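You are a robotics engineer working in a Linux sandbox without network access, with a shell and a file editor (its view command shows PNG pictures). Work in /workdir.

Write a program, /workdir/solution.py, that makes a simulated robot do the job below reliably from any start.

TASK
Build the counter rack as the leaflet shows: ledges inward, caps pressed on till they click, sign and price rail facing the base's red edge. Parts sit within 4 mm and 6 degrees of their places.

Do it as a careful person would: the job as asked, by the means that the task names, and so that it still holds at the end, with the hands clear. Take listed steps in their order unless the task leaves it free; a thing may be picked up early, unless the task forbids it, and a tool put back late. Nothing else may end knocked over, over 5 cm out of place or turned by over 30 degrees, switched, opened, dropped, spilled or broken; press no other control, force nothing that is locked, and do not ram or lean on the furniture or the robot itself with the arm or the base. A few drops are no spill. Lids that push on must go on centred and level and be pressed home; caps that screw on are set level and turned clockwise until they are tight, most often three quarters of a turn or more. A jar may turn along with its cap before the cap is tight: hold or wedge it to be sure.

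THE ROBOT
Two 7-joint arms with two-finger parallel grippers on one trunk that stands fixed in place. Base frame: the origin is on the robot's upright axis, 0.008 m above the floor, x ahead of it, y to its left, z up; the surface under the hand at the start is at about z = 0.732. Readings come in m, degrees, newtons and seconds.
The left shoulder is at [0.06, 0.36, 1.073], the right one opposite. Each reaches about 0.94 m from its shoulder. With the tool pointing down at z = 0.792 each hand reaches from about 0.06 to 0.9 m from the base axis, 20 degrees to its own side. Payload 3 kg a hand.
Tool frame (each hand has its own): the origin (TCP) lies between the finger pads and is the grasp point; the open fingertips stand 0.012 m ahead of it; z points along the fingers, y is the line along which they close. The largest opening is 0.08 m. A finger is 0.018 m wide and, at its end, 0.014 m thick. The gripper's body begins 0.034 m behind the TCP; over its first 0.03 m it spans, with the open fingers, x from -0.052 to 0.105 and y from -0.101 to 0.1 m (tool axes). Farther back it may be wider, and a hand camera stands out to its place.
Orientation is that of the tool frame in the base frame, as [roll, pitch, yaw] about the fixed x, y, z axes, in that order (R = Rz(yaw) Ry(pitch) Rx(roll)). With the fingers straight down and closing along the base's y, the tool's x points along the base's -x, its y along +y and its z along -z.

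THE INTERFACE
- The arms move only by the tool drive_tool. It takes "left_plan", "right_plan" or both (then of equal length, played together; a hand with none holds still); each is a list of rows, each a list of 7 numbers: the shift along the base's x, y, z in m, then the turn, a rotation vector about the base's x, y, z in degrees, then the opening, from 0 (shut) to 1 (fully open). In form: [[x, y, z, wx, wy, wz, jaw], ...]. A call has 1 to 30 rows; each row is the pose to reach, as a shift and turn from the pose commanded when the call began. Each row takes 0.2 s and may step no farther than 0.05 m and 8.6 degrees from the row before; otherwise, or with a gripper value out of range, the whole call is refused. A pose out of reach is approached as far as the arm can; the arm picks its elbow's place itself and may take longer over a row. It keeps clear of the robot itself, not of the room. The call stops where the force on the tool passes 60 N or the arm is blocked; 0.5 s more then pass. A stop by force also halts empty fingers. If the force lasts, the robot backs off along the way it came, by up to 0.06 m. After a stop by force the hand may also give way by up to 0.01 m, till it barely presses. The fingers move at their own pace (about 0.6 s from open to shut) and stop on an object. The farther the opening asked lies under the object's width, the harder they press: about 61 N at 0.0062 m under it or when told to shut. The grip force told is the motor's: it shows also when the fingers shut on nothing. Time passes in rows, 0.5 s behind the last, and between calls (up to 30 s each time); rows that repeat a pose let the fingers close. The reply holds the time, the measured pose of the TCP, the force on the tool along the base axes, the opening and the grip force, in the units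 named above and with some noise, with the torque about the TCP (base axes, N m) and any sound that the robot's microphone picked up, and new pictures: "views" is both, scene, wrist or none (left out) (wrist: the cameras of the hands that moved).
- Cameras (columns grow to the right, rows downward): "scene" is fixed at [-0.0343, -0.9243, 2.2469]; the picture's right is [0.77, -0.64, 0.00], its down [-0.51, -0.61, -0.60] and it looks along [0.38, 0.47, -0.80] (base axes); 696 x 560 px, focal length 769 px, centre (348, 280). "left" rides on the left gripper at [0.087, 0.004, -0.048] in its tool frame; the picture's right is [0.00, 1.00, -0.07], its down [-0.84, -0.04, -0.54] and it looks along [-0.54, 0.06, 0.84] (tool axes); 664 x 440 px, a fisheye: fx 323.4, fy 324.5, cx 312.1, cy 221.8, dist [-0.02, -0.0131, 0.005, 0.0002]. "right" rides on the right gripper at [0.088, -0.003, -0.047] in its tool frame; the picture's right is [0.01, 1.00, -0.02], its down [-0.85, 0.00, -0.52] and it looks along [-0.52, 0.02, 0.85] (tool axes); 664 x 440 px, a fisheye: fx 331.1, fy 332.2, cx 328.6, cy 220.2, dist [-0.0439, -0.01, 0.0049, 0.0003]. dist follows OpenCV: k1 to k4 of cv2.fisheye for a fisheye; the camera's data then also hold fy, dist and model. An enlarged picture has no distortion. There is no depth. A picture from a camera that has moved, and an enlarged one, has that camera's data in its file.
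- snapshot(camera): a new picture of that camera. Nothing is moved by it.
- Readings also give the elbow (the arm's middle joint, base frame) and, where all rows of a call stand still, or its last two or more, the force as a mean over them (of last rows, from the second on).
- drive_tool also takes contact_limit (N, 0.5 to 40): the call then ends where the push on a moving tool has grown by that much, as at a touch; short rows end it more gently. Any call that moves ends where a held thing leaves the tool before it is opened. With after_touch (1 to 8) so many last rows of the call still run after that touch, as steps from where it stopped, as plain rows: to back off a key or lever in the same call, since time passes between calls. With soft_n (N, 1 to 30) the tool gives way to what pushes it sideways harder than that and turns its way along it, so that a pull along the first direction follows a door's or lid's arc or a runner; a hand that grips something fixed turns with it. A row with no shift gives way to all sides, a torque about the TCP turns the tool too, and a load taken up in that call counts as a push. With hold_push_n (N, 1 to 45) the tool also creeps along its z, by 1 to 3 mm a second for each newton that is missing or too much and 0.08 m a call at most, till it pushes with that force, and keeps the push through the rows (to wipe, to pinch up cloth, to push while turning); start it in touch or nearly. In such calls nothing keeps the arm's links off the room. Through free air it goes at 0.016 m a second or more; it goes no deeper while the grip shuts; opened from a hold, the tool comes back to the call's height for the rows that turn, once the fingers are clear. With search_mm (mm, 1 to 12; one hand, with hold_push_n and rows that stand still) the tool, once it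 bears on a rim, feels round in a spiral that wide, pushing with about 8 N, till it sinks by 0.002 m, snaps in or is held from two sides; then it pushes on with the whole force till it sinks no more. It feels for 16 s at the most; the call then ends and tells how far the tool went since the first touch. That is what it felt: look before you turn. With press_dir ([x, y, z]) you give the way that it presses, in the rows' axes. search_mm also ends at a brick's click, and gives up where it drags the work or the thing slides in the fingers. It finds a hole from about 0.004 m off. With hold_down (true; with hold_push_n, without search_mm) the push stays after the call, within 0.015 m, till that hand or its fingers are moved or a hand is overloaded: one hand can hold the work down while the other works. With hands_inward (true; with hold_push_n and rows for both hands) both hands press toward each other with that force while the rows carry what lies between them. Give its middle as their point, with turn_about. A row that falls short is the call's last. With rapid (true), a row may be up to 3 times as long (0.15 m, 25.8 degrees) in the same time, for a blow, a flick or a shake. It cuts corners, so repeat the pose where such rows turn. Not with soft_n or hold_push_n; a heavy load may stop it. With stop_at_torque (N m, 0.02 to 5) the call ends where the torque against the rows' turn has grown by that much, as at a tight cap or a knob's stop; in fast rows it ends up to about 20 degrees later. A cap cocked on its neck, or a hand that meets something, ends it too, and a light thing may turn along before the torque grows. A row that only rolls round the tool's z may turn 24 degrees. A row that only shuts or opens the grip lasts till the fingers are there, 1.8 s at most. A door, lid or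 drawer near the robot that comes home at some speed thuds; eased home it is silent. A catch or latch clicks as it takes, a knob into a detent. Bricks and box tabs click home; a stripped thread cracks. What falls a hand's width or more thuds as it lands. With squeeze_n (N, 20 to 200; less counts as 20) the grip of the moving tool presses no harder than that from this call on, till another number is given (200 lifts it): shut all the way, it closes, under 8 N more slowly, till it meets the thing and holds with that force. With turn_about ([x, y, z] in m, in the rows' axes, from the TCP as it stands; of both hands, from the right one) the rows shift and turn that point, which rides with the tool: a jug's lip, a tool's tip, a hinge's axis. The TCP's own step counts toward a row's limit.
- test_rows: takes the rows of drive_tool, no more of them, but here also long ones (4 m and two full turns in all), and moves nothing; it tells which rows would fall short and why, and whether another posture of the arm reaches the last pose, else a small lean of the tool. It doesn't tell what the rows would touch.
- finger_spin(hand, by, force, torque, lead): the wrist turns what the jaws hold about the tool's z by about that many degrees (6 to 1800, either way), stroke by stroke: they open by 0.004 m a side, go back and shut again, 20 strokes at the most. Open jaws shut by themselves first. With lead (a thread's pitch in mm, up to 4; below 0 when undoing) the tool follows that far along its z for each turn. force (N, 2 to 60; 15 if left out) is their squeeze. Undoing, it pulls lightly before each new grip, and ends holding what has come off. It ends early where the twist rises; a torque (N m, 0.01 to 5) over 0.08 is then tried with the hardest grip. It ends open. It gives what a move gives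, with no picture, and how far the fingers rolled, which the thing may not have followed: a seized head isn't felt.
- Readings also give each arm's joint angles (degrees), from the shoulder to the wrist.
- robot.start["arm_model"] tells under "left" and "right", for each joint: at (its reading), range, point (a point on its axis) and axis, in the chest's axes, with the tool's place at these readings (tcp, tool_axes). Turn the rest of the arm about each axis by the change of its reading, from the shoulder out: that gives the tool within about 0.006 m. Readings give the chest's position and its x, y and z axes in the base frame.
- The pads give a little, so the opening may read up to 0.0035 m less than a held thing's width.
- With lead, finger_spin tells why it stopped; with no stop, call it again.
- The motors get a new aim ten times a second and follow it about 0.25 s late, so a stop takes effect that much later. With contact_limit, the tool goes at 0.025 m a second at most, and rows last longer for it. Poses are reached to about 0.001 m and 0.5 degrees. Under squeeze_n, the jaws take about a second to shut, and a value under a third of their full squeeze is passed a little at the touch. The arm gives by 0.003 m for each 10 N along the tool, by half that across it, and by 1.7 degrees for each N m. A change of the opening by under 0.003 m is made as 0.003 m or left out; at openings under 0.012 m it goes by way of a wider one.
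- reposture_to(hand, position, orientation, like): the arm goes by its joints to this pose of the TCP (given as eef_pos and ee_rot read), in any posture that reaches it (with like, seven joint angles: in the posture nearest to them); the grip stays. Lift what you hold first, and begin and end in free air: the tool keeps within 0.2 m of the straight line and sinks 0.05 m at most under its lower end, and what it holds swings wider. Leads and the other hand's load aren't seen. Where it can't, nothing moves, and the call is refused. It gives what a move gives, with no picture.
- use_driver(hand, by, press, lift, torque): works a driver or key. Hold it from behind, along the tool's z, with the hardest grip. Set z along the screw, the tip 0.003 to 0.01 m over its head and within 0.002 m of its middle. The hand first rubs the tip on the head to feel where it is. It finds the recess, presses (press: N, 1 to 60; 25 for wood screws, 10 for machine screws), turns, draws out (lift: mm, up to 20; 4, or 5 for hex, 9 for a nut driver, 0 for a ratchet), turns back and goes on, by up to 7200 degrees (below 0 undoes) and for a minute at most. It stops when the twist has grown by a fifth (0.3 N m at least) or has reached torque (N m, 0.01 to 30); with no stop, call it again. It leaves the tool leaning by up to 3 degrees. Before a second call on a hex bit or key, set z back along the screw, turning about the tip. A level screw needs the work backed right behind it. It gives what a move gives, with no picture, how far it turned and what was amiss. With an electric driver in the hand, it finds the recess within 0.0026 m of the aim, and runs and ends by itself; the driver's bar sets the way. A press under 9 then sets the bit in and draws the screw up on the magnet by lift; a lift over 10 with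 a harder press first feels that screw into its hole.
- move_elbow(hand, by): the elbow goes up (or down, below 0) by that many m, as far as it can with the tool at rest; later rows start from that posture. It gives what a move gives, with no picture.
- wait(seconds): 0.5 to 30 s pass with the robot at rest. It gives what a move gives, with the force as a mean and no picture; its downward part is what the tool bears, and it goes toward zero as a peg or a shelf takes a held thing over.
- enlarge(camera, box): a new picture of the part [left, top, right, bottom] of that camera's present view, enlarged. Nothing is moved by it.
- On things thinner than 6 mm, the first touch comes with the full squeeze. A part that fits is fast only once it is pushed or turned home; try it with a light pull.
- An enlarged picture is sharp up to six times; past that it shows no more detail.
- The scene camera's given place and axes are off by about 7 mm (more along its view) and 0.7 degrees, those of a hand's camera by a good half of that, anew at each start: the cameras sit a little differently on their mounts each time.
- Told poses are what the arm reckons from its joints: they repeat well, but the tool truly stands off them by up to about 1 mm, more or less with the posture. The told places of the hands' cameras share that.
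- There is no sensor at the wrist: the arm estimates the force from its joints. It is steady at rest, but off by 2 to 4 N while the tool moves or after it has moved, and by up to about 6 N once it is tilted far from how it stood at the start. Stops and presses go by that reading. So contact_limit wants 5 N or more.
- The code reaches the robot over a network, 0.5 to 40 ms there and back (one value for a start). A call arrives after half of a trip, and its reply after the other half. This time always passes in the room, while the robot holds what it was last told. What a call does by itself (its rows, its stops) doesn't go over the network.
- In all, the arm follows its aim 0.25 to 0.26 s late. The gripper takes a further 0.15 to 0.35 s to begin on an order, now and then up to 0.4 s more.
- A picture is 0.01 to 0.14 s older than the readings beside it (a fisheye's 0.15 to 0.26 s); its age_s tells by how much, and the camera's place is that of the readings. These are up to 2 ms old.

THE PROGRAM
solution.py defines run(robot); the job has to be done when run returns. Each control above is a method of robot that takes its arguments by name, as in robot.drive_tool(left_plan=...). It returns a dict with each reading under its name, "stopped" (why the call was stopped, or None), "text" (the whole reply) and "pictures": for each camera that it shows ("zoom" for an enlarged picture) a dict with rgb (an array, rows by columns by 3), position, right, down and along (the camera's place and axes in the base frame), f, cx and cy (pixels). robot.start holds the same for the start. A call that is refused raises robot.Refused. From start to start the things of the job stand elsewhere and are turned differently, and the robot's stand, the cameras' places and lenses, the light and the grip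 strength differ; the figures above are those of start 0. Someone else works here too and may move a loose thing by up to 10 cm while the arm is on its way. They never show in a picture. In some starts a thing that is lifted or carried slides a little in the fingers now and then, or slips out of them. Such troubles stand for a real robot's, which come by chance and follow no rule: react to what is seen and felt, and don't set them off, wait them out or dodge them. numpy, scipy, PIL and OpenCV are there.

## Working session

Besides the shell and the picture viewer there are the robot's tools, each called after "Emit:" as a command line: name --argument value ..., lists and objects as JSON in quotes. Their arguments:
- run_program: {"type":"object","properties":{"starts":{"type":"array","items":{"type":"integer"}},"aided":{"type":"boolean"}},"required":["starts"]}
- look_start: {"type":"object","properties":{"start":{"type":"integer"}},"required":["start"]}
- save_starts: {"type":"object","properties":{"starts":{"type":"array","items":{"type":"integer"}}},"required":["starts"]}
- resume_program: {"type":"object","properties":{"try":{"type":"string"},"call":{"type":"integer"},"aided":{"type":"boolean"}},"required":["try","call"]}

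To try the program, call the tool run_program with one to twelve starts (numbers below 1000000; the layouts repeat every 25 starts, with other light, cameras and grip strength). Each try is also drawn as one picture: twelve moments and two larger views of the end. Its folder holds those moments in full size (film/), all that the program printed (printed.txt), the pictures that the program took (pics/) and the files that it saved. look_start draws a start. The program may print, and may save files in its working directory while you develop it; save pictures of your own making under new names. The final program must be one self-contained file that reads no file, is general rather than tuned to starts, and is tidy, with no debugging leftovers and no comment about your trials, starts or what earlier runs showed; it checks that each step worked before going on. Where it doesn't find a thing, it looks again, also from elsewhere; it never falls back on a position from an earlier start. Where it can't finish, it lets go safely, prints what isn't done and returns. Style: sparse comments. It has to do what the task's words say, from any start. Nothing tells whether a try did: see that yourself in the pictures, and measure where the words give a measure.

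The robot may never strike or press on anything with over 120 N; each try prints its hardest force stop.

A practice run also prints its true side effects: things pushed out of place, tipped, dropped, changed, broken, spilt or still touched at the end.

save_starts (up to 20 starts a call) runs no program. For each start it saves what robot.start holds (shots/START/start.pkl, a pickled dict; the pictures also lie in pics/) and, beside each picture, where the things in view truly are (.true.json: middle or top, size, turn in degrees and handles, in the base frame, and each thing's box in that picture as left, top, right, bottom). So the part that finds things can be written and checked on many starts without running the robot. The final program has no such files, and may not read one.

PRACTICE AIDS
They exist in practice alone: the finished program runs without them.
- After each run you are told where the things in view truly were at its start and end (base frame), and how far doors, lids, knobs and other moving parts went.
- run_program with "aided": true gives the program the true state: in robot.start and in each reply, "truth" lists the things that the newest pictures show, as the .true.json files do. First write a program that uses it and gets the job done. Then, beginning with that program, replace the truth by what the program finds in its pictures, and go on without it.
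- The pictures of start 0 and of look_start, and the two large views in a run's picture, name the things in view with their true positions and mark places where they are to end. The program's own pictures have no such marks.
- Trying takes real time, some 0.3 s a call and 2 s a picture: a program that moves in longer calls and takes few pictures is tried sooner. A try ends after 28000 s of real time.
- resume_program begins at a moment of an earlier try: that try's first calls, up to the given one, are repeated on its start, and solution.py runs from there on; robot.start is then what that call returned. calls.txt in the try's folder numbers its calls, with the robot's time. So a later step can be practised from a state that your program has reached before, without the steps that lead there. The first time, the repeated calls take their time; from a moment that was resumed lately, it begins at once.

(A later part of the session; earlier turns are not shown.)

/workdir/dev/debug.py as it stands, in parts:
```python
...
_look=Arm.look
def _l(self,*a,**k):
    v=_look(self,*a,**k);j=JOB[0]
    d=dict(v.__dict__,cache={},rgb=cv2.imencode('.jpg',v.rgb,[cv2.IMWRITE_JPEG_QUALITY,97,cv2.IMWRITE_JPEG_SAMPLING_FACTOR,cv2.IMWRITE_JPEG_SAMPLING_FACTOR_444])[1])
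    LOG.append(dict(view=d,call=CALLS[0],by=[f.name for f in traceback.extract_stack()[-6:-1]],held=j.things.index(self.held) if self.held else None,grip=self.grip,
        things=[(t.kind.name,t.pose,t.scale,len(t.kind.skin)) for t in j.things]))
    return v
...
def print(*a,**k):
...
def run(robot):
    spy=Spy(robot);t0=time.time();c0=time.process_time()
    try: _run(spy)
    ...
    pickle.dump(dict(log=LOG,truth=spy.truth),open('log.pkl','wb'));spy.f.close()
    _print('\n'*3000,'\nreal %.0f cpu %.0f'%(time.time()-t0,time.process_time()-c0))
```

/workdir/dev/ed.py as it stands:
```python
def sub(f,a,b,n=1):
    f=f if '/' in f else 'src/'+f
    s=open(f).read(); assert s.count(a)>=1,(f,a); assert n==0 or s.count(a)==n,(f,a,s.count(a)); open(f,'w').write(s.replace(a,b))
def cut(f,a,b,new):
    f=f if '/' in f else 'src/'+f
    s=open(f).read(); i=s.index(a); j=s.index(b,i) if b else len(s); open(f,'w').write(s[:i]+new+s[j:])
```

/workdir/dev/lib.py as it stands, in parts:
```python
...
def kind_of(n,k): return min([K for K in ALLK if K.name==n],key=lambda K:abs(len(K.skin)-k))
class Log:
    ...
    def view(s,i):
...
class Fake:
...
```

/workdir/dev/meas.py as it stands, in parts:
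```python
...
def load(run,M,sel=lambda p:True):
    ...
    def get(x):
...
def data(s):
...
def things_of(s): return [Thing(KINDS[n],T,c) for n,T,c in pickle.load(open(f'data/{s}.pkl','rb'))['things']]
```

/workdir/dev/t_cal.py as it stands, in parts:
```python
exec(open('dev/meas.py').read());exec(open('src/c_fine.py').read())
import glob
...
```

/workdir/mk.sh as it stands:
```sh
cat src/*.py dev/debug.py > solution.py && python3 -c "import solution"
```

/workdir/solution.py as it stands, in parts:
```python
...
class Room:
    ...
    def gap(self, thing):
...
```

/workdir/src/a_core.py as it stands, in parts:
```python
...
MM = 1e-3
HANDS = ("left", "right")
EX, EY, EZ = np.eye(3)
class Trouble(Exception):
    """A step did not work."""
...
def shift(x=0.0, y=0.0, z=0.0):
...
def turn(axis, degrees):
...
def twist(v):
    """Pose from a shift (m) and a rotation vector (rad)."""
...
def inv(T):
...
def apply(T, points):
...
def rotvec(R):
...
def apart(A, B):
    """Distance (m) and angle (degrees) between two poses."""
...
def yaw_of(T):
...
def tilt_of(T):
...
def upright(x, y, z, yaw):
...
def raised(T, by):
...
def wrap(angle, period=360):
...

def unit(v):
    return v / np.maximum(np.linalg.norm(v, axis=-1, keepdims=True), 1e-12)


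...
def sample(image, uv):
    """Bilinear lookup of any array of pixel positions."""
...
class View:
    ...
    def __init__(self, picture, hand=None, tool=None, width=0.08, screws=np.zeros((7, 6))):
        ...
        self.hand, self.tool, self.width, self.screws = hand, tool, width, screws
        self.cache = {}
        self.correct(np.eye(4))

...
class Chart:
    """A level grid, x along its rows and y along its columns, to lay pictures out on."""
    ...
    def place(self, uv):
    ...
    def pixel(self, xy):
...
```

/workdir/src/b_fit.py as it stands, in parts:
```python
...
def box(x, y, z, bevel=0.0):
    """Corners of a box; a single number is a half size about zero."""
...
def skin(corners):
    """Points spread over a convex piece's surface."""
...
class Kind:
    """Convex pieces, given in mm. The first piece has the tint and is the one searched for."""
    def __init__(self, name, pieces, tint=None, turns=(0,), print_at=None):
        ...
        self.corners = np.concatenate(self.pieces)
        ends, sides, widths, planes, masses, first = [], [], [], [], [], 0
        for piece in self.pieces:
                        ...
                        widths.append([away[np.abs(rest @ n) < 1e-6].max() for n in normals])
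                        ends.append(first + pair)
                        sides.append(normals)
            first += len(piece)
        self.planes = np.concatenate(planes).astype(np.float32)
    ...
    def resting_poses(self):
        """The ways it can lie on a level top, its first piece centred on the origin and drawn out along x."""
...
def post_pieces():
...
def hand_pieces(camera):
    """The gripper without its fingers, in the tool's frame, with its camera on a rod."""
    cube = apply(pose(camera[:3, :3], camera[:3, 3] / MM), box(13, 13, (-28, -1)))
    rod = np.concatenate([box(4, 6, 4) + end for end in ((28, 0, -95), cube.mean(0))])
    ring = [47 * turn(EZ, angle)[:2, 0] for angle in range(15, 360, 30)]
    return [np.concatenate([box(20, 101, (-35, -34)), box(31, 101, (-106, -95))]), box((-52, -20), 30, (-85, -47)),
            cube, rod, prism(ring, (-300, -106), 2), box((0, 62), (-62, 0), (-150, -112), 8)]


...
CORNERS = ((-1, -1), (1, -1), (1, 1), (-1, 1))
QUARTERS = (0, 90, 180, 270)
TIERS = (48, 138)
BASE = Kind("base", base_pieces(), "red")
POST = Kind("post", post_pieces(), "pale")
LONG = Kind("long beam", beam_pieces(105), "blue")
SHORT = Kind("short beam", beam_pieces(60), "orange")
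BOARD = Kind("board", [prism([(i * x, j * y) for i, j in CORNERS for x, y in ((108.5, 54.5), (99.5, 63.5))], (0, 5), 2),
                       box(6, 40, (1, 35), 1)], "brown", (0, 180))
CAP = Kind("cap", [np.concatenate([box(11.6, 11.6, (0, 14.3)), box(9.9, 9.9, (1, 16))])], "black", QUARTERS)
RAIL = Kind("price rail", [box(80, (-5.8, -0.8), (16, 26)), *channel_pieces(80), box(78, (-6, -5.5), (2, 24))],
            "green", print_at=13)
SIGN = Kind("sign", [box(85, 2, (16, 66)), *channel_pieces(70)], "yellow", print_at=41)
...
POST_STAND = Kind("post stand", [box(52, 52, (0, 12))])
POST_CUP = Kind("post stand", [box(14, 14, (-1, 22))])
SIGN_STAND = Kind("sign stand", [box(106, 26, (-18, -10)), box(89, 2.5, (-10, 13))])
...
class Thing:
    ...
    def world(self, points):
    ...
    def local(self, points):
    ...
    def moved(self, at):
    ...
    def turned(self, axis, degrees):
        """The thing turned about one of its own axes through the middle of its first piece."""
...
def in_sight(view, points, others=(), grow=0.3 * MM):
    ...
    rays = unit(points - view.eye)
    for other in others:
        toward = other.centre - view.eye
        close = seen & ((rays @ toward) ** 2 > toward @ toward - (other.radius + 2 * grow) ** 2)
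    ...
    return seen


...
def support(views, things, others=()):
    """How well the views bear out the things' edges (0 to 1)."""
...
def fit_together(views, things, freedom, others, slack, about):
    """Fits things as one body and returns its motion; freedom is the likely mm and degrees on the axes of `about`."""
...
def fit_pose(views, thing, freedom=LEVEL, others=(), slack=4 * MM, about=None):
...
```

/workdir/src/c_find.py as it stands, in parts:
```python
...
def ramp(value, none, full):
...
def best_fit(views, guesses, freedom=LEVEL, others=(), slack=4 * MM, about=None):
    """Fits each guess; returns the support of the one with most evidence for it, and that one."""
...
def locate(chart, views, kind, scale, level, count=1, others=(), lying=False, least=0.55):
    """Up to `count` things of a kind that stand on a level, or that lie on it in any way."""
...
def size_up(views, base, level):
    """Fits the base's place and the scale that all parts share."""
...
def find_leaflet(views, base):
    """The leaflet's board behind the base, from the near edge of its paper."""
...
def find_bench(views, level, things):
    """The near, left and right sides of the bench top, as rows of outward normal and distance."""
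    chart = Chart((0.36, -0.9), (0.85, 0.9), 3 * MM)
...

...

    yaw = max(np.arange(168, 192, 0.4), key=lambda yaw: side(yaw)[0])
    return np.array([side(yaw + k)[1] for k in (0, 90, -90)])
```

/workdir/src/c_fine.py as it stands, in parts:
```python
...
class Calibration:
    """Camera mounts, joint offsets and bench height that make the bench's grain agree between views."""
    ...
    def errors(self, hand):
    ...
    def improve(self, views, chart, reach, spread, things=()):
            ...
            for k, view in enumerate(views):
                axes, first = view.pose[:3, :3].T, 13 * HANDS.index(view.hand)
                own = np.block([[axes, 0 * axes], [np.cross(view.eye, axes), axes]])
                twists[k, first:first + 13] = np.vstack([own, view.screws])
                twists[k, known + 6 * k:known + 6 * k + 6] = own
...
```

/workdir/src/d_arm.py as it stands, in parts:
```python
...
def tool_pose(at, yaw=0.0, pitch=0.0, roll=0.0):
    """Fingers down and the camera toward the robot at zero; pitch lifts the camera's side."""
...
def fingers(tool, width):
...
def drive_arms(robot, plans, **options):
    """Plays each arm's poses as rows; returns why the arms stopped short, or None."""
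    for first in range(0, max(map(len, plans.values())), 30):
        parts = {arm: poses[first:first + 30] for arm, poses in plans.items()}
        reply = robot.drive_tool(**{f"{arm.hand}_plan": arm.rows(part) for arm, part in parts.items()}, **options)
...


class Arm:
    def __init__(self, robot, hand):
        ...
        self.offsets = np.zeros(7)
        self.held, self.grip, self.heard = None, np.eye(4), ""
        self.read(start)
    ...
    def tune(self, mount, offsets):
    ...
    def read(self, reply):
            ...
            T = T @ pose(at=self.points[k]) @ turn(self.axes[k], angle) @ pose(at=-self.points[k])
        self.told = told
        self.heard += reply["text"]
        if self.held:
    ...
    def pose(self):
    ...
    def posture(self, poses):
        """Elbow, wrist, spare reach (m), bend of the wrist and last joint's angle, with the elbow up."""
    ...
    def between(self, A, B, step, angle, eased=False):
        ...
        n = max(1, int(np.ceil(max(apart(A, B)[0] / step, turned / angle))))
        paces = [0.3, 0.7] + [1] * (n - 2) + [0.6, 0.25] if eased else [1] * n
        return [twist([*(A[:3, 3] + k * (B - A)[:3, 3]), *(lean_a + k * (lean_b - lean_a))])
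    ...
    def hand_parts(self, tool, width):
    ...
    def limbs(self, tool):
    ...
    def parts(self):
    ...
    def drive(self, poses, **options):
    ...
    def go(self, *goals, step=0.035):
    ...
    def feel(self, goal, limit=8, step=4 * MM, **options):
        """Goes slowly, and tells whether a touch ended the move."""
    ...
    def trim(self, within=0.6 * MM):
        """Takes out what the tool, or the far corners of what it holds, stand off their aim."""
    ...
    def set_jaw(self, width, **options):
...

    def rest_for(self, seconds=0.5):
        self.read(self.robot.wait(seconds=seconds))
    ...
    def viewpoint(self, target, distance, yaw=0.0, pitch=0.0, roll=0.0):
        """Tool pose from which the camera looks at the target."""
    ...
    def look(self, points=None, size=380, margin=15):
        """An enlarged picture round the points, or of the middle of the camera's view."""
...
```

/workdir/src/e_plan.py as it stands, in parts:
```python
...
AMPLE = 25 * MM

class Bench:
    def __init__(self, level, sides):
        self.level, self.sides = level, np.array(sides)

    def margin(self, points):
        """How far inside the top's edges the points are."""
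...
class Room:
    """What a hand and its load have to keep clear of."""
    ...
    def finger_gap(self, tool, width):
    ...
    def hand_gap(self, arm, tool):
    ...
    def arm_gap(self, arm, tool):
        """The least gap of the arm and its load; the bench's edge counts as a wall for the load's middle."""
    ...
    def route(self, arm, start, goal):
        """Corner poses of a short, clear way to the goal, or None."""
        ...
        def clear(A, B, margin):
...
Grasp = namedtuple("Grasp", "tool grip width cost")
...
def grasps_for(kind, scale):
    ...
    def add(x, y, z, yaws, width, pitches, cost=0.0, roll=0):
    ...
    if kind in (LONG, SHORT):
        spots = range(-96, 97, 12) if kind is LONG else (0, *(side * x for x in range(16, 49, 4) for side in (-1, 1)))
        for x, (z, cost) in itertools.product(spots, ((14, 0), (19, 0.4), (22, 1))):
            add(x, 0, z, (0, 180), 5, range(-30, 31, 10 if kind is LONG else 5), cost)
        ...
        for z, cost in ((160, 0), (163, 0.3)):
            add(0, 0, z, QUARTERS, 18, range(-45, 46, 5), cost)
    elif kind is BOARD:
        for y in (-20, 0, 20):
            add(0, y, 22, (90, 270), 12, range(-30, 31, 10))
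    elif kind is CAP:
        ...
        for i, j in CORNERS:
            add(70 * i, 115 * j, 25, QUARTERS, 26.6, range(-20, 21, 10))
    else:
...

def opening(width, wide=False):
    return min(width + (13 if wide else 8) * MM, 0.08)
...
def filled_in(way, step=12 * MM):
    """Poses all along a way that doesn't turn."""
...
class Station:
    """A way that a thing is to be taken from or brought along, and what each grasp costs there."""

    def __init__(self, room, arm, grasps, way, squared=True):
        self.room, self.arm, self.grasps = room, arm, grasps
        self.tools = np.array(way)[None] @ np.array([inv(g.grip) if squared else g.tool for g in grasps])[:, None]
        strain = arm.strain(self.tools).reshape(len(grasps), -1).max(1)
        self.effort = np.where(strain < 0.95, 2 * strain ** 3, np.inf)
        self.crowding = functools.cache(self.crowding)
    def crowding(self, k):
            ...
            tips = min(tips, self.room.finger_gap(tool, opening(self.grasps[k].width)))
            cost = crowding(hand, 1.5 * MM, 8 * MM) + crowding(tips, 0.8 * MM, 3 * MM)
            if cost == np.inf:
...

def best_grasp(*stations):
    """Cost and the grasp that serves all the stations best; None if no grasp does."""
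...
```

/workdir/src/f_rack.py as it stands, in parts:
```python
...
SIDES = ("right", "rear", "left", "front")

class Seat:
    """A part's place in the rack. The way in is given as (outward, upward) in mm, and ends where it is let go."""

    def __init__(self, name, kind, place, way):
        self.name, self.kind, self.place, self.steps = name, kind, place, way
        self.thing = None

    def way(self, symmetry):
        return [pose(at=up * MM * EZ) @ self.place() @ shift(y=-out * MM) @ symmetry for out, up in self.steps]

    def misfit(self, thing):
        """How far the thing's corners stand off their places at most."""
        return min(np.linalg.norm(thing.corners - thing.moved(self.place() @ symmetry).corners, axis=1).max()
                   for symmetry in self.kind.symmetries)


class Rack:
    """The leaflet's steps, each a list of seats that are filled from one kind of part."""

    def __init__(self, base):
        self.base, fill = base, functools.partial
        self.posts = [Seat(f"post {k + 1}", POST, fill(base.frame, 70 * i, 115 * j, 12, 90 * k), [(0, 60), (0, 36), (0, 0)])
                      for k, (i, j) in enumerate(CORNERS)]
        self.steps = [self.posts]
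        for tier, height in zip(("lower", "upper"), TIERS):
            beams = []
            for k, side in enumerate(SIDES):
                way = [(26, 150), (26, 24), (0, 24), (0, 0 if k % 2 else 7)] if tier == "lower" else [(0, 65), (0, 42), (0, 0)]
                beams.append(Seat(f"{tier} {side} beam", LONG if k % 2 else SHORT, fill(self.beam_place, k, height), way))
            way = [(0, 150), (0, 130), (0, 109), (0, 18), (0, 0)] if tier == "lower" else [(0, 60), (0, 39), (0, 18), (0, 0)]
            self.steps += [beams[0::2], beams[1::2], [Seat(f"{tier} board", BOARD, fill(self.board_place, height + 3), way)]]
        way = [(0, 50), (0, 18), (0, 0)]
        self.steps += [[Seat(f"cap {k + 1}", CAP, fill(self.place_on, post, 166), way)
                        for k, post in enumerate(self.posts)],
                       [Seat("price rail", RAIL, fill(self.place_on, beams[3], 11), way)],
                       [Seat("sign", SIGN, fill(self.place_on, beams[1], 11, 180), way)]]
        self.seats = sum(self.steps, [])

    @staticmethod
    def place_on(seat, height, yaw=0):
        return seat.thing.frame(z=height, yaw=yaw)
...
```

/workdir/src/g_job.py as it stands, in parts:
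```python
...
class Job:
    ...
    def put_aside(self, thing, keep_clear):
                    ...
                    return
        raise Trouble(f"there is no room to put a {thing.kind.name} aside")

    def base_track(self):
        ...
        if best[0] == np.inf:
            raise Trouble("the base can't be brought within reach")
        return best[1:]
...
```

```bash
cd /workdir && cat > dev/t2.py <<'E'
exec(open('dev/lib.py').read())
A={h:Arm(Fake(),h) for h in HANDS};bench=Bench(.74,[(-1,0,-.4)]);arm=A['right']
P=[Kind('p',[p*1e3]) for p in arm.body.pieces]
for sc in (.94,1.02):
  base=Thing(BASE,upright(.6,0,.74,0),sc);R=Rack(base)
  for seat in R.posts: seat.thing=Thing(seat.kind,seat.place(),sc)
  room=Room(R.things,bench);seat=R.steps[1][0]
  for rel in (6,9,12):
    out=[]
    for x,z,p in itertools.product(range(-20,50,3),(16,19,22),range(-30,50,5)):
        tool=raised(seat.place(),rel*MM)@tool_pose(np.array([x,0,z])*MM*sc,180,p)@shift(z=-7*MM)
        h=room.gap(Thing(arm.body,tool))
        if h>0 and room.finger_gap(tool,.013)>MM: out.append((h,x,z,p,tool))
    for h,x,z,p,tool in sorted(out,key=lambda k:-k[0])[:4]:
        print(sc,rel,x,z,p,np.array([room.gap(Thing(k,tool))*1e3 for k in P[:4]]).round(0),'f %.1f'%(room.finger_gap(tool,.013)*1e3),'side',['%.0f/%.0f'%(min(room.gap(Thing(arm.body,T)) for T in W)*1e3,min(room.finger_gap(T,.013) for T in W)*1e3) for W in [filled_in([shift(0,-a*MM,(b-rel)*MM)@tool for a,b in w],4*MM) for w in ([(0,24),(26,24)],[(26,24),(26,150)],[(36,24),(36,150)])]])
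E
time python3 dev/t2.py
```

```text
0.94 6 46 22 25 [ 6.  4. 12.  6.] f 2.9 side ['3/3', '3/-1', '3/4']
0.94 6 43 22 20 [ 4.  7. 15.  4.] f 5.8 side ['3/6', '3/-0', '3/4']
0.94 6 49 22 25 [ 3.  7. 14.  6.] f 1.6 side ['1/2', '1/-2', '1/2']
0.94 6 40 22 20 [ 7.  4. 13.  3.] f 7.7 side ['5/8', '5/0', '5/6']
0.94 9 46 22 25 [ 5.  6. 12.  9.] f 3.0 side ['3/3', '3/-1', '3/4']
0.94 9 40 22 20 [ 7.  5. 13.  6.] f 7.8 side ['5/8', '5/0', '5/6']
0.94 9 46 19 25 [ 6.  4. 12.  6.] f 3.0 side ['3/3', '3/-1', '3/4']
0.94 9 37 22 15 [ 5. 10. 16.  4.] f 10.6 side ['4/11', '4/3', '4/7']
0.94 12 34 22 15 [ 8.  8. 14.  6.] f 12.6 side ['7/13', '7/5', '7/8']
0.94 12 40 22 20 [ 6.  6. 13.  9.] f 7.9 side ['5/8', '5/0', '5/6']
0.94 12 31 22 15 [10.  5. 11.  6.] f 15.3 side ['9/15', '9/7', '9/10']
0.94 12 46 19 25 [ 5.  6. 12.  9.] f 2.9 side ['3/3', '3/-1', '3/4']
1.02 9 49 22 30 [9. 9. 5. 2.] f 2.2 side ['5/1', '5/-2', '5/3']
1.02 9 46 22 30 [12.  7.  2.  3.] f 3.7 side ['6/4', '6/-1', '6/5']
1.02 9 49 22 25 [ 4. 13. 12.  1.] f 1.6 side ['1/2', '1/-2', '1/2']
1.02 9 46 22 25 [ 7. 10.  9.  1.] f 4.3 side ['4/5', '4/-1', '4/4']
1.02 12 49 22 30 [8. 9. 5. 5.] f 1.7 side ['5/1', '5/-2', '5/3']
1.02 12 46 22 25 [ 6. 11.  9.  4.] f 4.6 side ['4/5', '4/-1', '4/4']
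1.02 12 43 22 25 [9. 9. 6. 3.] f 6.6 side ['6/6', '6/-0', '6/6']
1.02 12 49 22 25 [ 3. 13. 12.  4.] f 1.8 side ['1/2', '1/-2', '1/2']
real	0m2.869s
user	0m3.026s
sys	0m0.044s
```

```bash
cd /workdir && cat src/a_core.py src/b_fit.py src/d_arm.py src/e_plan.py > solution.py && cat >> solution.py <<'E'
def run(robot):
    np.set_printoptions(precision=1,suppress=True)
    arm=Arm(robot,'right');P=[Kind('p',[p*1e3]) for p in arm.body.pieces]
    top=np.array([.7012,-.4861,.918])
    room=Room([Thing(Kind('p',post_pieces()[:1]),upright(*top[:2],.744,-7))])
    def probe(name,yaw,pitch,a,b):
        out=turn(EZ,128)[:3,0]
        T=[tool_pose(top+out*u*MM+EZ*v*MM,yaw,pitch)@shift(z=-7*MM) for u,v in ((a[0],40),a,b)]
        arm.go(raised(T[0],.05),T[0]);r0=arm.feel(T[1],8);r=r0 or arm.feel(T[2],8,1*MM)
        p=apply(arm.pose,7*MM*EZ)-top
        print(name,r0,r,'%.1f %.1f'%(p@out*1e3,p[2]*1e3),np.array([room.gap(Thing(k,arm.pose))*1e3 for k in P]),arm.force)
        arm.go(T[1],T[0],raised(T[0],.05),step=.01)
    arm.jaw=.013
    probe('rod',128,25,(36,-70),(36,-125))
    probe('rod0',128,0,(55,-60),(55,-110))
    probe('cube',128,0,(92,-20),(92,-70))
    probe('box',-52,0,(50,-30),(50,-75))
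    probe('box25',-52,25,(103,-20),(103,-100))
    probe('body',128,0,(34,-30),(34,-80))
    print('\n'*200)
E
```

```text
(no output)
```

Emit:
run_program --starts '[0]' --aided true

```text
start 0: the program ran to its end; ended at 145 s after 29 calls; force stops 0; side effects: none; picture: runs/013_start0/film.png
truly, at the start (base frame, m): shelf board middle [0.717, 0.346, 0.75], turned -7.0 degrees; yellow header sign middle [0.902, 0.23, 0.784], turned -94.0 degrees; green price rail middle [0.852, 0.233, 0.764], turned -94.0 degrees; shelf board middle [0.695, 0.176, 0.75], turned -7.0 degrees; counter rack base middle [0.756, -0.057, 0.753], turned -96.0 degrees; long beam middle [0.618, -0.079, 0.744], turned -103.0 degrees; long beam middle [0.547, -0.064, 0.744], turned -100.0 degrees; short beam middle [0.756, -0.251, 0.744], turned -1.0 degrees; short beam middle [0.753, -0.306, 0.744], turned -9.0 degrees; short beam middle [0.741, -0.345, 0.744], turned -2.0 degrees; long beam middle [0.58, -0.376, 0.744], turned -114.0 degrees; long beam middle [0.532, -0.3, 0.744], turned -100.0 degrees; short beam middle [0.735, -0.407, 0.744], turned -35.0 degrees; rack post middle [0.755, -0.493, 0.831], turned 83.0 degrees; rack post middle [0.701, -0.486, 0.831], turned -7.0 degrees; rack post middle [0.757, -0.554, 0.831], turned -7.0 degrees
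truly, at the end (base frame, m): shelf board middle [0.717, 0.346, 0.75], turned -7.0 degrees; yellow header sign middle [0.902, 0.23, 0.784], turned -94.0 degrees; green price rail middle [0.852, 0.233, 0.764], turned -94.0 degrees; shelf board middle [0.695, 0.176, 0.75], turned -7.0 degrees; counter rack base middle [0.756, -0.057, 0.753], turned -96.0 degrees; long beam middle [0.618, -0.079, 0.744], turned -103.0 degrees; long beam middle [0.547, -0.064, 0.744], turned -100.0 degrees; short beam middle [0.756, -0.251, 0.744], turned -1.0 degrees; short beam middle [0.753, -0.306, 0.744], turned -9.0 degrees; short beam middle [0.741, -0.345, 0.744], turned -2.0 degrees; long beam middle [0.58, -0.376, 0.744], turned -114.0 degrees; long beam middle [0.532, -0.3, 0.744], turned -100.0 degrees; short beam middle [0.735, -0.407, 0.744], turned -35.0 degrees; rack post middle [0.755, -0.493, 0.831], turned 83.0 degrees; rack post middle [0.702, -0.486, 0.831], turned -11.0 degrees; rack post middle [0.757, -0.554, 0.831], turned -7.0 degrees
rod False True 35.6 -93.7 [19.4 25.  -2.4  3.7 25.  25. ] [-1.3  0.9  2.4]
rod0 False True 54.8 -83.5 [14.9 25.   7.3 -4.5 25.  25. ] [0.5 1.2 1.3]
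cube False True 91.7 -56.3 [25.  25.  -4.4  8.  25.  25. ] [0.5 0.1 4.5]
box False True 50.3 -52.6 [16.6  2.4 25.  25.  25.  25. ] [-2.1  1.3  3.1]
box25 False False 103.6 -100.4 [12.2  4.4 25.  25.  -5.1 25. ] [ 1.8 -0.1  0.3]
body False False 33.7 -80.2 [-5.5 25.  23.7  7.2 25.  25. ] [0.7 1.2 2.1]
```

```bash
cd /workdir && python3 - <<'E'
exec(open('dev/ed.py').read())
sub('b_fit.py','box(4, 6, 4)','box(2.2, 6, 2.2)')
sub('b_fit.py','box(31, 101, (-106, -95))','box(29, 101, (-106, -95))')
sub('b_fit.py','(-85, -47)','(-85, -45.5)')
sub('b_fit.py','box(13, 13, (-28, -1))','box(12, 13, (-27, -1))')
sub('f_rack.py','[(26, 150), (26, 24), (0, 24), (0, 0 if k % 2 else 7)]','[(out, 150), (out, 23), (0, 23), (0, drop)]')
sub('f_rack.py','''                way = [(out''','''                out, drop = (16, 0) if k % 2 else (35, 8)
                way = [(out''')
sub('e_plan.py','range(16, 49, 4)','range(16, 50, 3)')
sub('e_plan.py','((14, 0), (19, 0.4), (22, 1))','((14, 0), (19, 0.4), (22, 1), (24, 2))')
E
time python3 dev/t.py | grep -v "board\|rear\|front\|left"
```

```text
[[[-164.0, 164.0], [-99.0, 99.0], [-164.0, 164.0], [6.0, 174.0], [-164.0, 164.0], [-33.0, 179.0], [-209.0, 119.0]], [[-164.0, 164.0], [-99.0, 99.0], [-164.0, 164.0], [6.0, 174.0], [-164.0, 164.0], [-33.0, 179.0], [-209.0, 119.0]]]
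lower right beam 78 [(np.float64(2.2), [0.035, 0.024], [0.94, 0.34]), (np.float64(2.6), [0.03, 0.027], [0.97, 0.26]), (np.float64(2.8), [-0.035, 0.027], [-0.94, -0.34])]
lower right beam 16 [(np.float64(4.5), [0.044, 0.031], [0.91, 0.42]), (np.float64(4.5), [-0.041, 0.031], [-0.91, -0.42]), (np.float64(4.6), [0.038, 0.031], [0.91, 0.42])]
0 0.62  0.0                         0.5                         1.3                         6.1                         7.8 p3,ll                 
0 0.65  0.8                         1.0                         2.5                         5.1 ll                      4.1 p3,ll,lre,c3          
0 0.68  1.5                         2.0                         3.4 ll                      5.6 p3,ll,lre               6.6 p3,ll,lre,c3          
0 0.71  3.2                         5.7                         6.7 ll,lre                  5.0 p3,ll,lre,c3            7.9 p3,ll,lre,ul,c3       
0 0.74  8.9 s                       7.6 ll,lre                  6.3 p3,ll,lre,c3            6.6 p3,ll,lre,ure,c3        6.7 p3,ll,lre,ul,ure,c3   
15 0.62  0.0                         0.5                         0.8                         1.9                         3.9 ll,lre                
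15 0.65  0.2                         0.8                         1.6                         3.7 lre                     8.4 ll,lre                
15 0.68  1.5                         2.3                         3.3 lre                     4.4 ll,lre,ure              2.7 p3,ll,lre,ure,c3      
15 0.71  4.7                         5.0 lre                     4.8 lre,ure                 7.0 ll,lre,ure              3.9 p3,ll,lre,ure,c3      
15 0.74  4.9 lre,ure                 4.6 lre,ure                 5.9 ll,lre,ure              3.8 p3,ll,lre,ure,c3        6.1 p3,ll,lre,ure,c3      
real	0m41.901s
user	0m55.618s
sys	0m0.078s
```

```bash
cd /workdir && rm src/g_job.py && python3 - <<'E'
exec(open('dev/ed.py').read())
sub('a_core.py','        self.cache = {}\n','        self.cache, self.blockers = {}, []\n')
sub('b_fit.py','    for other in others:\n        toward','    for other in [*others, *view.blockers]:\n        toward')
sub('c_find.py','''    """The near, left and right sides of the bench top, as rows of outward normal and distance."""''','''    """The bench top with its near, left and right sides."""''')
sub('c_find.py','return np.array([side(yaw + k)[1] for k in (0, 90, -90)])','return Bench(level, [side(yaw + k)[1] for k in (0, 90, -90)])')
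sub('e_plan.py','class Bench:\n','class Bench:\n    """The top\'s height, and its sides as rows of outward normal and distance."""\n\n')
sub('e_plan.py','add(70 * i, 115 * j, 25, QUARTERS, 26.6, range(-20, 21, 10))','add(70 * i, 115 * j, 27, [-90 * j], 26.6, range(-20, 11, 10))')
sub('e_plan.py','''            add(0, 0, z, QUARTERS, 18, range(-45, 46, 5), cost)
''','''            add(0, 0, z, QUARTERS, 18, range(-45, 46, 5), cost)
        for z in (25, 85):
            add(0, 0, z, QUARTERS, 18, (-120, -90, 90, 120), 8)
''')
sub('e_plan.py','def opening(','''def lying_grasps(thing):
    """Grasps from above, across a thing that lies in any way."""
    spans, grasps = np.ptp(thing.kind.pieces[0], axis=0), []
    for axis in thing.pose[:3, :3].T[(spans > 0.6 * spans.max()) & (np.abs(thing.pose[2, :3]) < 0.8)]:
        across = unit(np.cross(EZ, axis))
        frame = pose(np.column_stack([axis, across, np.cross(axis, across)]), thing.centre)
        points = apply(inv(frame), thing.world(thing.kind.skin))
        spots = np.arange(-6, 7) * 10 * MM
        for x in spots[np.abs(spots) < spans.max() / 2 - 6 * MM]:
            low, high = (k(points[np.abs(points[:, 0] - x) < 14 * MM], axis=0) for k in (np.min, np.max))
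            for yaw, pitch in itertools.product((0, 180), range(-45, 46, 15)):
                tip = 5 * np.cos(np.radians(pitch)) + 9 * np.sin(np.radians(abs(pitch)))
                at = x, (low + high)[1] / 2, low[2] + (tip + 1) * MM
                tool = inv(thing.pose) @ frame @ tool_pose(at, yaw, pitch) @ shift(z=-7 * MM)
                width = (high - low)[1]
                grasps.append(Grasp(tool, inv(tool), width, abs(x) / 0.08 + abs(pitch) / 20 + width / 0.005))
    return grasps


def opening(''')
sub('e_plan.py','''    def __init__(self, room, arm, grasps, way, squared=True):
        self.room, self.arm, self.grasps = room, arm, grasps''','''    def __init__(self, room, arm, grasps, way, squared=True, leeway=0.0):
        self.room, self.arm, self.grasps, self.leeway = room, arm, grasps, leeway''')
sub('e_plan.py','np.where(strain < 0.95, 2','np.where(strain < 0.95 + 30 * leeway, 2')
sub('e_plan.py','crowding(hand, 1.5 * MM, 8 * MM) + crowding(tips, 0.8 * MM, 3 * MM)','crowding(hand + self.leeway, 1.5 * MM, 8 * MM) + crowding(tips + self.leeway, 0.8 * MM, 3 * MM)')
sub('e_plan.py','def best_grasp(','''class Meeting:
    """Where one hand can pass its load to the other, and what each of the taker's grasps costs there."""

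    ATTITUDES = Rotation.random(1200, random_state=1).as_matrix()

    def __init__(self, spots, giver, hold, taker, grasps):
        self.giver, self.hold, self.taker, self.grasps = giver, hold, taker, grasps
        self.effort, self.hand = np.zeros(len(grasps)), Room(giver.hand_parts(inv(hold.grip), opening(hold.width)))
        places = np.array([pose(R) for R in self.ATTITUDES])
        places = np.concatenate([pose(at=spot) @ places for spot, _ in spots])
        cost = np.repeat([cost for _, cost in spots], len(self.ATTITUDES)) + self.unease(giver, places @ inv(hold.grip))
        self.places, self.cost = places[cost < np.inf], cost[cost < np.inf]
        self.crowding = functools.cache(self.crowding)

    @staticmethod
    def unease(arm, tools):
        strain, (_, sideways, upward) = arm.strain(tools), tools[:, :3, 2].T
        return np.where((strain < 0.5) & (upward < 0.15), strain + (1 + upward) ** 2 + 0.5 * (1 + arm.side * sideways), np.inf)

    def ranked(self, k):
        cost = self.cost + self.unease(self.taker, self.places @ inv(self.grasps[k].grip))
        return [(cost[n], self.places[n]) for n in np.argsort(cost)[:150] if cost[n] < np.inf]

    def crowding(self, k):
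        grasp = self.grasps[k]
        taken = Room(self.taker.hand_parts(inv(grasp.grip), grasp.width))
        gaps = []
        for (room, arm, hold), back in itertools.product(((self.hand, self.taker, grasp), (taken, self.giver, self.hold)),
                                                         (0, 0.015, 0.03, 0.05)):
            gaps.append([room.gap(part) for part in arm.hand_parts(inv(hold.grip) @ shift(z=-back), opening(hold.width))])
            hand, *tips = np.min(gaps, axis=0)
            cost = crowding(hand, 12 * MM, AMPLE) + crowding(min(tips), 1.5 * MM, 20 * MM)
            if cost == np.inf:
                return cost
        return cost + min([cost for cost, _ in self.ranked(k)], default=np.inf)


def best_grasp(''')
cut('f_rack.py','class Seat',None,'''class Seat:
    """A part's place in the rack. The way in is given as (outward, upward) in mm, and ends where it is let go."""

    def __init__(self, name, kind, place, steps):
        self.name, self.kind, self.place, self.steps = name, kind, place, steps
        self.thing = None

    def way(self, symmetry):
        return [raised(self.place(), up * MM) @ shift(y=-out * MM) @ symmetry for out, up in self.steps]

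    def nearest(self, thing):
        return min((self.place() @ symmetry for symmetry in self.kind.symmetries), key=lambda T: apart(T, thing.pose)[1])

    def holds(self, thing):
        place = thing.moved(self.nearest(thing))
        return (np.linalg.norm(thing.corners - place.corners, axis=1).max() < 4 * MM
                and apart(thing.pose, place.pose)[1] < 6)


class Rack:
    """The leaflet's steps, each a list of seats that are filled from one kind of part."""

    def __init__(self, base):
        self.base, fill = base, functools.partial
        way = [(0, 60), (0, 36), (0, 0)]
        self.posts = [Seat(f"post {k + 1}", POST, fill(base.frame, 70 * i, 115 * j, 12, 90 * k), way)
                      for k, (i, j) in enumerate(CORNERS)]
        self.steps = [self.posts]
        for tier, height in zip(("lower", "upper"), TIERS):
            beams = []
            for k, side in enumerate(SIDES):
                kind, out, drop = (LONG, 16, 0) if k % 2 else (SHORT, 35, 8)
                way = [(out, 150), (out, 23), (0, 23), (0, drop)] if tier == "lower" else [(0, 65), (0, 42), (0, 0)]
                beams.append(Seat(f"{tier} {side} beam", kind, fill(self.beam_place, k, height), way))
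            way = [(0, up) for up in ((150, 130, 108, 18, 0) if tier == "lower" else (60, 39, 0))]
            self.steps += [beams[0::2], beams[1::2], [Seat(f"{tier} board", BOARD, fill(self.board_place, height), way)]]
        way = [(0, 45), (0, 19), (0, 0)]
        self.carriers = beams[3], beams[1]
        self.steps += [[Seat(f"cap {k + 1}", CAP, fill(self.place_on, post, 166), [(0, 45), (0, 14), (0, 0)])
                        for k, post in enumerate(self.posts)],
                       [Seat("price rail", RAIL, fill(self.astride, beams[3], 0), way)],
                       [Seat("sign", SIGN, fill(self.astride, beams[1], 180), way)]]
        self.seats = sum(self.steps, [])

    @staticmethod
    def place_on(seat, height):
        return seat.thing.frame(z=height)

    @staticmethod
    def astride(seat, yaw):
        beam = seat.thing
        return upright(*beam.frame(z=22)[:2, 3], beam.frame(z=11)[2, 3], yaw_of(beam.pose) + yaw)

    def beam_place(self, k, height):
        a, b = (self.place_on(self.posts[n % 4], height + 20)[:3, 3] for n in (k, k + 1))
        return upright(*(a + b)[:2] / 2, self.base.frame(z=12 + height)[2, 3], np.degrees(np.arctan2(*(b - a)[1::-1])))

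    def board_place(self, height):
        rear, front = (self.beam_place(k, height + 3) for k in (1, 3))
        return upright(*(rear + front)[:3, 3] / 2, yaw_of(rear) + wrap(yaw_of(front) - yaw_of(rear), 180) / 2)

    @property
    def things(self):
        return [self.base, *(seat.thing for seat in self.seats if seat.thing)]

    @property
    def corners(self):
        return np.concatenate([thing.corners for thing in self.things])

    def open_seats(self):
        """The empty seats of the first step that is not complete."""
        return next(filter(None, ([seat for seat in step if not seat.thing] for step in self.steps)), [])

    def track(self, views, others, slack=3 * MM):
        """Fits the rack as one body; returns how well the views bear it out."""
        frame = self.things[:5]
        motion = fit_together(views, frame, np.array([1, 1, 0, 0, 0, 0.5]) * slack / MM, others, slack, self.base.pose)
        for thing in self.things[5:]:
            thing.pose = motion @ thing.pose
        return support(views, frame, others)

    def register(self, view, others):
        """Corrects the aim of a distant camera by the rack that it shows."""
        copies = [thing.moved(thing.pose) for thing in self.things]
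        others = [other for other in others if other not in self.things] + copies[5:]
        view.pose = inv(fit_together([view], copies[:5], (0, 0, 0, 0.2, 0.2, 0), others, 3 * MM, view.pose)) @ view.pose

    def take_up_play(self, views, others):
        """Fits how the posts lean in their sockets and the top beams in their pockets."""
        for seat in self.posts:
            if seat.thing:
                fit_pose(views, seat.thing, (0, 0, 0, 0.2, 0.2, 0.4), others, 2 * MM, seat.thing.frame(z=15))
        for seat in self.carriers:
            if seat.thing:
                fit_pose(views, seat.thing, (0.3, 0.3, 0, 0.5, 0, 0.1), others, 2 * MM)


def finished_rack(base):
    rack = Rack(base)
    for seat in rack.seats:
        seat.thing = Thing(seat.kind, seat.place(), base.scale)
    return rack
''')
E
cat > src/g_cell.py <<'E'


# ---------------------------------------------------------------- moving about and keeping stock

# Where a hand looks (x, y to its own side, height over the bench), from how far, and its yaw and pitch.
SURVEY = ((0.72, 0.52, 0, 0.45, 0, 10), (0.80, 0.47, 0.13, 0.38, 30, 0), (0.82, 0.38, 0.13, 0.38, 0, -3),
          (0.80, 0.33, 0.13, 0.38, -35, -3), (0.70, 0.22, 0, 0.48, 0, 20), (0.74, -0.02, 0, 0.45, -20, 3),
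          (0.62, 0.10, 0, 0.34, -90, 25), (0.60, 0.22, 0, 0.36, -170, 25), (0.66, 0.32, 0, 0.42, -90, 0),
          (0.62, 0.34, 0, 0.36, 70, 15))
STOCK = ((POST, 4, 12), (LONG, 4, 0), (SHORT, 4, 0), (BOARD, 2, 0), (CAP, 4, 0), (RAIL, 1, 18), (SIGN, 1, 18))
IN_REACH = (0.43, -0.85), (1.02, 0.75)
CLEAR = 0.55


class Cell:
    """The two arms, and what is known of the things on the bench."""

    def __init__(self, robot):
        self.robot, self.arms = robot, [Arm(robot, hand) for hand in HANDS]
        self.bench, self.scale = Bench(0.74, [(-1, 0, 0)]), 1.0
        self.stock, self.rack = [], None

    @property
    def things(self):
        return [thing for thing in self.stock if not thing.lost]

    @property
    def lost(self):
        return [thing for thing in self.stock if thing.lost]

    @property
    def loose(self):
        return [thing for thing in self.besides(*self.rack.things, *(arm.held for arm in self.arms)) if thing.kind.tint]

    def besides(self, *things):
        return [thing for thing in self.things if thing not in things]

    def other(self, arm):
        return self.arms[arm is self.arms[0]]

    def nearer_arm(self, point):
        return min(self.arms, key=lambda arm: np.linalg.norm(arm.shoulder - point) - bool(arm.held))

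    def room(self, *without, parts=()):
        return Room([*self.besides(*without, *(arm.held for arm in self.arms)), *parts], self.bench)

    def follow(self, arm, goal):
        distance, angle = apart(arm.aim, arm.pose)
        if distance > 2 * MM or angle > 1:
            arm.aim = arm.pose
        way = self.room(parts=self.other(arm).parts).route(arm, arm.aim, goal)
        if way is None:
            raise Trouble(f"the {arm.hand} arm has no clear way")
        arm.go(*way)

    def travel(self, arm, goal):
        other = self.other(arm)
        if other.jaw and not other.stands_at(other.lookout):
            self.park(other)
        self.follow(arm, goal)

    def park(self, arm):
        home = tool_pose((0.38, arm.side * 0.55, 1.1))
        if not arm.stands_at(home):
            self.follow(arm, home)

    def is_free(self, room, arm, tool):
        return min(room.finger_gap(tool, 0.08), room.arm_gap(arm, tool)) >= AMPLE

    def watch(self, arm, points):
        """Pictures of the points on the rack, from the hand itself and from the other one, which looks from aside."""
        other = self.other(arm)
        if not other.stands_at(other.lookout):
            target, room = self.rack.base.frame(z=160)[:3, 3], self.room(parts=arm.parts)
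            poses = [other.viewpoint(target, distance, -other.side * yaw, pitch)
                     for yaw in (45, 55, 65, 75) for pitch in (-25, -15, -5) for distance in (0.52, 0.58)]
            other.lookout = next((T for T in poses if other.strain(T) < 0.6 and self.is_free(room, other, T)), poses[-1])
            self.follow(other, other.lookout)
            other.open_wide()
        return self.look_together(arm, points)

    def look_together(self, arm, points):
        arm.rest_for()
        other = self.other(arm)
        other.read(arm.reply)
        near, far = arm.look(points), other.look(points)
        near.blockers, far.blockers = other.parts, arm.parts
        return [near, far]

    def glance(self, arm, points=None):
        arm.rest_for()
        return arm.look(points)

    def inspect(self, points, count=2, distance=0.25, arm=None):
        """Pictures of the points from several sides."""
        target, room, views = (points.min(0) + points.max(0)) / 2, self.room(), []
        arm = arm or self.nearer_arm(target)
        self.park(self.other(arm))
        poses = np.array([arm.viewpoint(target, distance * far, yaw, pitch)
                          for far in (1, 1.25, 1.6) for yaw in range(0, 360, 20) for pitch in (-15, 0, 15)])
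        eyes = (poses @ arm.camera)[:, :3, 3] - target
        strain = arm.strain(poses)
        cost = np.where(strain < 0.7, strain / 3 + np.linalg.norm(eyes, axis=1) / distance - unit(eyes)[:, 2], np.inf)
        while len(views) < count:
            spins = arm.posture(poses)[4] - arm.posture(arm.aim)[4]
            k = np.argmin(cost + np.abs(spins) / 250 + 2 * np.linalg.norm((poses - arm.aim)[:, :3, 3], axis=1))
            if cost[k] == np.inf:
                raise Trouble("there is no free place to look from")
            cost[k] = np.inf
            if self.is_free(room, arm, poses[k]):
                self.follow(arm, poses[k])
                arm.open_wide()
                views.append(self.glance(arm, points))
                cost += 3 * ramp(unit(eyes) @ unit(eyes[k]), 0.78, 1)
        return views

    def sweep(self):
        """Pictures of the whole bench."""
        views = []
        for arm in self.arms:
            self.park(self.other(arm))
            for x, y, z, distance, yaw, pitch in SURVEY:
                goal = arm.viewpoint(np.array([x, arm.side * y, self.bench.level + z]), distance, arm.side * yaw, pitch)
                if arm.strain(goal) < 1 and self.is_free(self.room(), arm, goal):
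                    self.follow(arm, goal)
                    arm.open_wide()
                    views.append(self.glance(arm))
        return views

    def survey(self):
        views, calibration = self.sweep(), Calibration(self.bench.level)
        calibration.improve(views, Chart(*IN_REACH, 1.4 * MM), 24, 1.5 * MM)
        chart = Chart(*IN_REACH, 2 * MM)
        bases = locate(chart, views, BASE, 0.98, calibration.level, least=0.2)
        if not bases:
            raise Trouble("the base is not in sight")
        base = bases[0]
        size_up(views, base, calibration.level)
        boards = locate(chart, views, BOARD, base.scale, calibration.level, 2, bases)
        calibration.improve(views, Chart(*IN_REACH, 0.8 * MM), 5, 0.2 * MM, bases + boards)
        for arm in self.arms:
            arm.tune(*calibration.errors(arm.hand))
        size_up(views, base, calibration.level)
        level, self.scale, self.rack = calibration.level, base.scale, Rack(base)
        self.stock = [base, *find_leaflet(views, base)]
        for kind, count, height in STOCK:
            found = locate(chart, views, kind, self.scale, level + height * MM * self.scale, count, self.things)
            if len(found) < count:
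                raise Trouble(f"only {len(found)} of {count} found: {kind.name}")
            self.stock += found
            if kind is POST:
                middle = np.mean([post.pose[:2, 3] for post in found], axis=0)
                self.stock.append(Thing(POST_STAND, upright(*middle, level, yaw_of(found[0].pose)), self.scale))
            if height:
                self.stock += [Thing(POST_CUP if kind is POST else SIGN_STAND, t.pose, self.scale) for t in found]
        self.bench = find_bench(views, level, self.loose)
        posts = [thing for thing in self.loose if thing.kind is POST]
        views = self.inspect(np.concatenate([post.corners for post in posts]), 2, 0.3)
        for post in posts * 2:
            self.confirm(views, post)

    def confirm(self, views, thing):
        """Refits a loose thing, also which way round it stands; False if the views don't show it there."""
        others = self.besides(thing)
        guesses = [thing.turned(EZ, yaw) for yaw in {POST: QUARTERS, LONG: (0, 180), SHORT: (0, 180)}.get(thing.kind, [0])]
        worth, best = best_fit(views, guesses, (2, 2, 0, 0, 0, 2), others, 3 * MM)
        print('   confirm',thing.kind.name,round(worth,2),(best.pose-thing.pose)[:2,3]*1e3,round(apart(thing.pose,best.pose)[1],2))
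        if worth >= CLEAR:
            thing.pose = best.pose
        return worth >= CLEAR

    def search(self):
        for thing in self.lost:
            centre = np.append(thing.centre[:2], self.bench.level)
            views = self.inspect(centre + box(0.2, 0.2, 0.0), 3, 0.36)
            if self.confirm(views, thing):
                thing.lost=False
                continue
            found = locate(Chart(centre - 0.3, centre + 0.3, 2 * MM), views, thing.kind, self.scale, self.bench.level, 1, self.things, thing.kind is not BASE)
            found = found or locate(Chart(*IN_REACH, 2 * MM), views+self.sweep(), thing.kind, self.scale, self.bench.level, 1, self.things, thing.kind is not BASE)
            if not found:
                raise RuntimeError(f"a {thing.kind.name} is lost")
            thing.pose,thing.lost = found[0].pose,False
            print('found',thing.kind.name,thing.centre,tilt_of(thing.pose))

    def check_seat(self, views, seat):
        """Whether the views show the seat's part sitting in it."""
        thing = seat.thing
        worth, seen = best_fit(views, [thing.moved(thing.pose)], (2, 2, 2, 1.5, 1.5, 1.5), self.besides(thing))
        D=inv(seat.nearest(seen))@seen.pose;print('   seated',seat.name,round(worth,2),D[:3,3]*1e3,np.degrees(rotvec(D[:3,:3])))
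        return worth >= CLEAR and seat.holds(seen)

    def check_rack(self, count=2):
        """Looks the rack over and refits it."""
        views = self.inspect(self.rack.corners, count, 0.3)
        before=self.rack.base.pose
        worth = self.rack.track(views, self.things, 8 * MM)
        print('   rack',round(worth,2),(self.rack.base.pose-before)[:2,3]*1e3,round(apart(self.rack.base.pose,before)[1],2))
        if worth < CLEAR:
            self.rack.base.lost = True
            raise Trouble("the rack is not where it was")
        self.rack.take_up_play(views, self.things)
        return views
E
cat > src/h_handle.py <<'E'


# ---------------------------------------------------------------- handling

class Fitter(Cell):
    """Takes, passes, sets down and mounts parts."""

    def source(self, arm, thing, grasps=None, parts=()):
        return Station(self.room(parts=parts), arm, grasps or grasps_for(thing.kind, self.scale),
                       [raised(thing.pose, 0.04), thing.pose], squared=False)

    def targets(self, arm, grasps, seats, leeway=0.0):
        room = self.room()
        return [(Station(room, arm, grasps, seat.way(symmetry), leeway=leeway), seat, symmetry)
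                for seat in seats for symmetry in seat.kind.symmetries]

    def seize(self, arm, thing, grasp):
        """Shuts the fingers on the thing, after a last look at it."""
        expected = thing.pose
        self.travel(arm, raised(thing.pose, 0.04) @ grasp.tool)
        if not self.confirm([self.glance(arm, thing.corners)], thing):
            thing.lost = True
            raise Trouble(f"a {thing.kind.name} is not where it was")
        if apart(thing.pose, expected)[1] > 10:
            raise Trouble(f"a {thing.kind.name} stands another way round")
        tool = thing.pose @ grasp.tool
        arm.jaw = opening(grasp.width, self.room().finger_gap(raised(tool, 2 * MM), opening(grasp.width, True)) > 2.9 * MM)
        arm.go(raised(tool, 0.024))
        arm.trim(0.7 * MM)
        blocked = arm.feel(tool, step=5 * MM) and apart(arm.pose, tool)[0] > 2.5 * MM
        if not blocked:
            arm.set_jaw(0.0)
            print('   width %.1f %.1f'%(arm.width*1e3,grasp.width*1e3))
            if max(MM, 0.6 * grasp.width - 3 * MM) < arm.width < grasp.width + 4.5 * MM:
                return
            arm.set_jaw(opening(max(grasp.width, arm.width)))
        thing.lost = True
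        arm.go(raised(arm.aim, 0.04))
        raise Trouble(f"the fingers missed a {thing.kind.name}")

    def take(self, arm, thing, grasp):
        self.seize(arm, thing, grasp)
        lying = tilt_of(thing.pose) > 20
        arm.take_hold(thing, grasp)
        arm.go(raised(arm.aim, 0.035), step=8 * MM)
        if lying:
            self.check_grip(arm, [self.glance(arm, thing.corners)], rolled=True)

    def check_grip(self, arm, views, rolled=False):
        """Measures how the thing sits between the fingers."""
        thing, tool, others = arm.held, arm.pose, self.besides(arm.held)
        play = 0.4 * len(views) ** 2
        worth, best = best_fit(views, [thing.moved(thing.pose)], (play, 0.25, play, 0.25, play, 0.25), others, 2.5 * MM, tool)
        each=[support([view], [best], others) for view in views]
        if min(each) < 0.8:
            guesses = [thing.moved(tool @ shift(x * MM, 0, z * MM) @ turn(EY, pitch) @ arm.grip)
                       for x, z, pitch in itertools.product((-6, 0, 6), (0, 5), range(-15, 16, 5))]
            if rolled:
                guesses += [thing.turned(thing.kind.length, roll) for roll in range(-60, 61, 15)]
            play = 3 if rolled else 0.25
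            slid_worth, slid = best_fit(views, guesses, (4, play, 4, 2 * play, 4, play), others, 4 * MM, tool)
            print('   slid?',round(slid_worth,2))
            if slid_worth > worth + 0.1:
                worth, best = slid_worth, slid
        D=inv(tool)@best.pose@inv(arm.grip);print('   grip %.2f'%worth,np.array(each),D[:3,3]*1e3,np.degrees(rotvec(D[:3,:3])))
        if worth > CLEAR:
            arm.grip, thing.pose = inv(tool) @ best.pose, best.pose

    def bring(self, arm, seat, symmetry, k):
        return seat.way(symmetry)[k] @ inv(arm.grip)

    def line_up(self, arm):
        """Measures the rack and the held thing against each other."""
        near, far = self.watch(arm, np.vstack([self.rack.corners, arm.held.corners]))
        before=self.rack.base.pose;aim=far.pose
        worth = self.rack.track([near], self.things, 2.5 * MM)
        self.rack.register(far, self.things)
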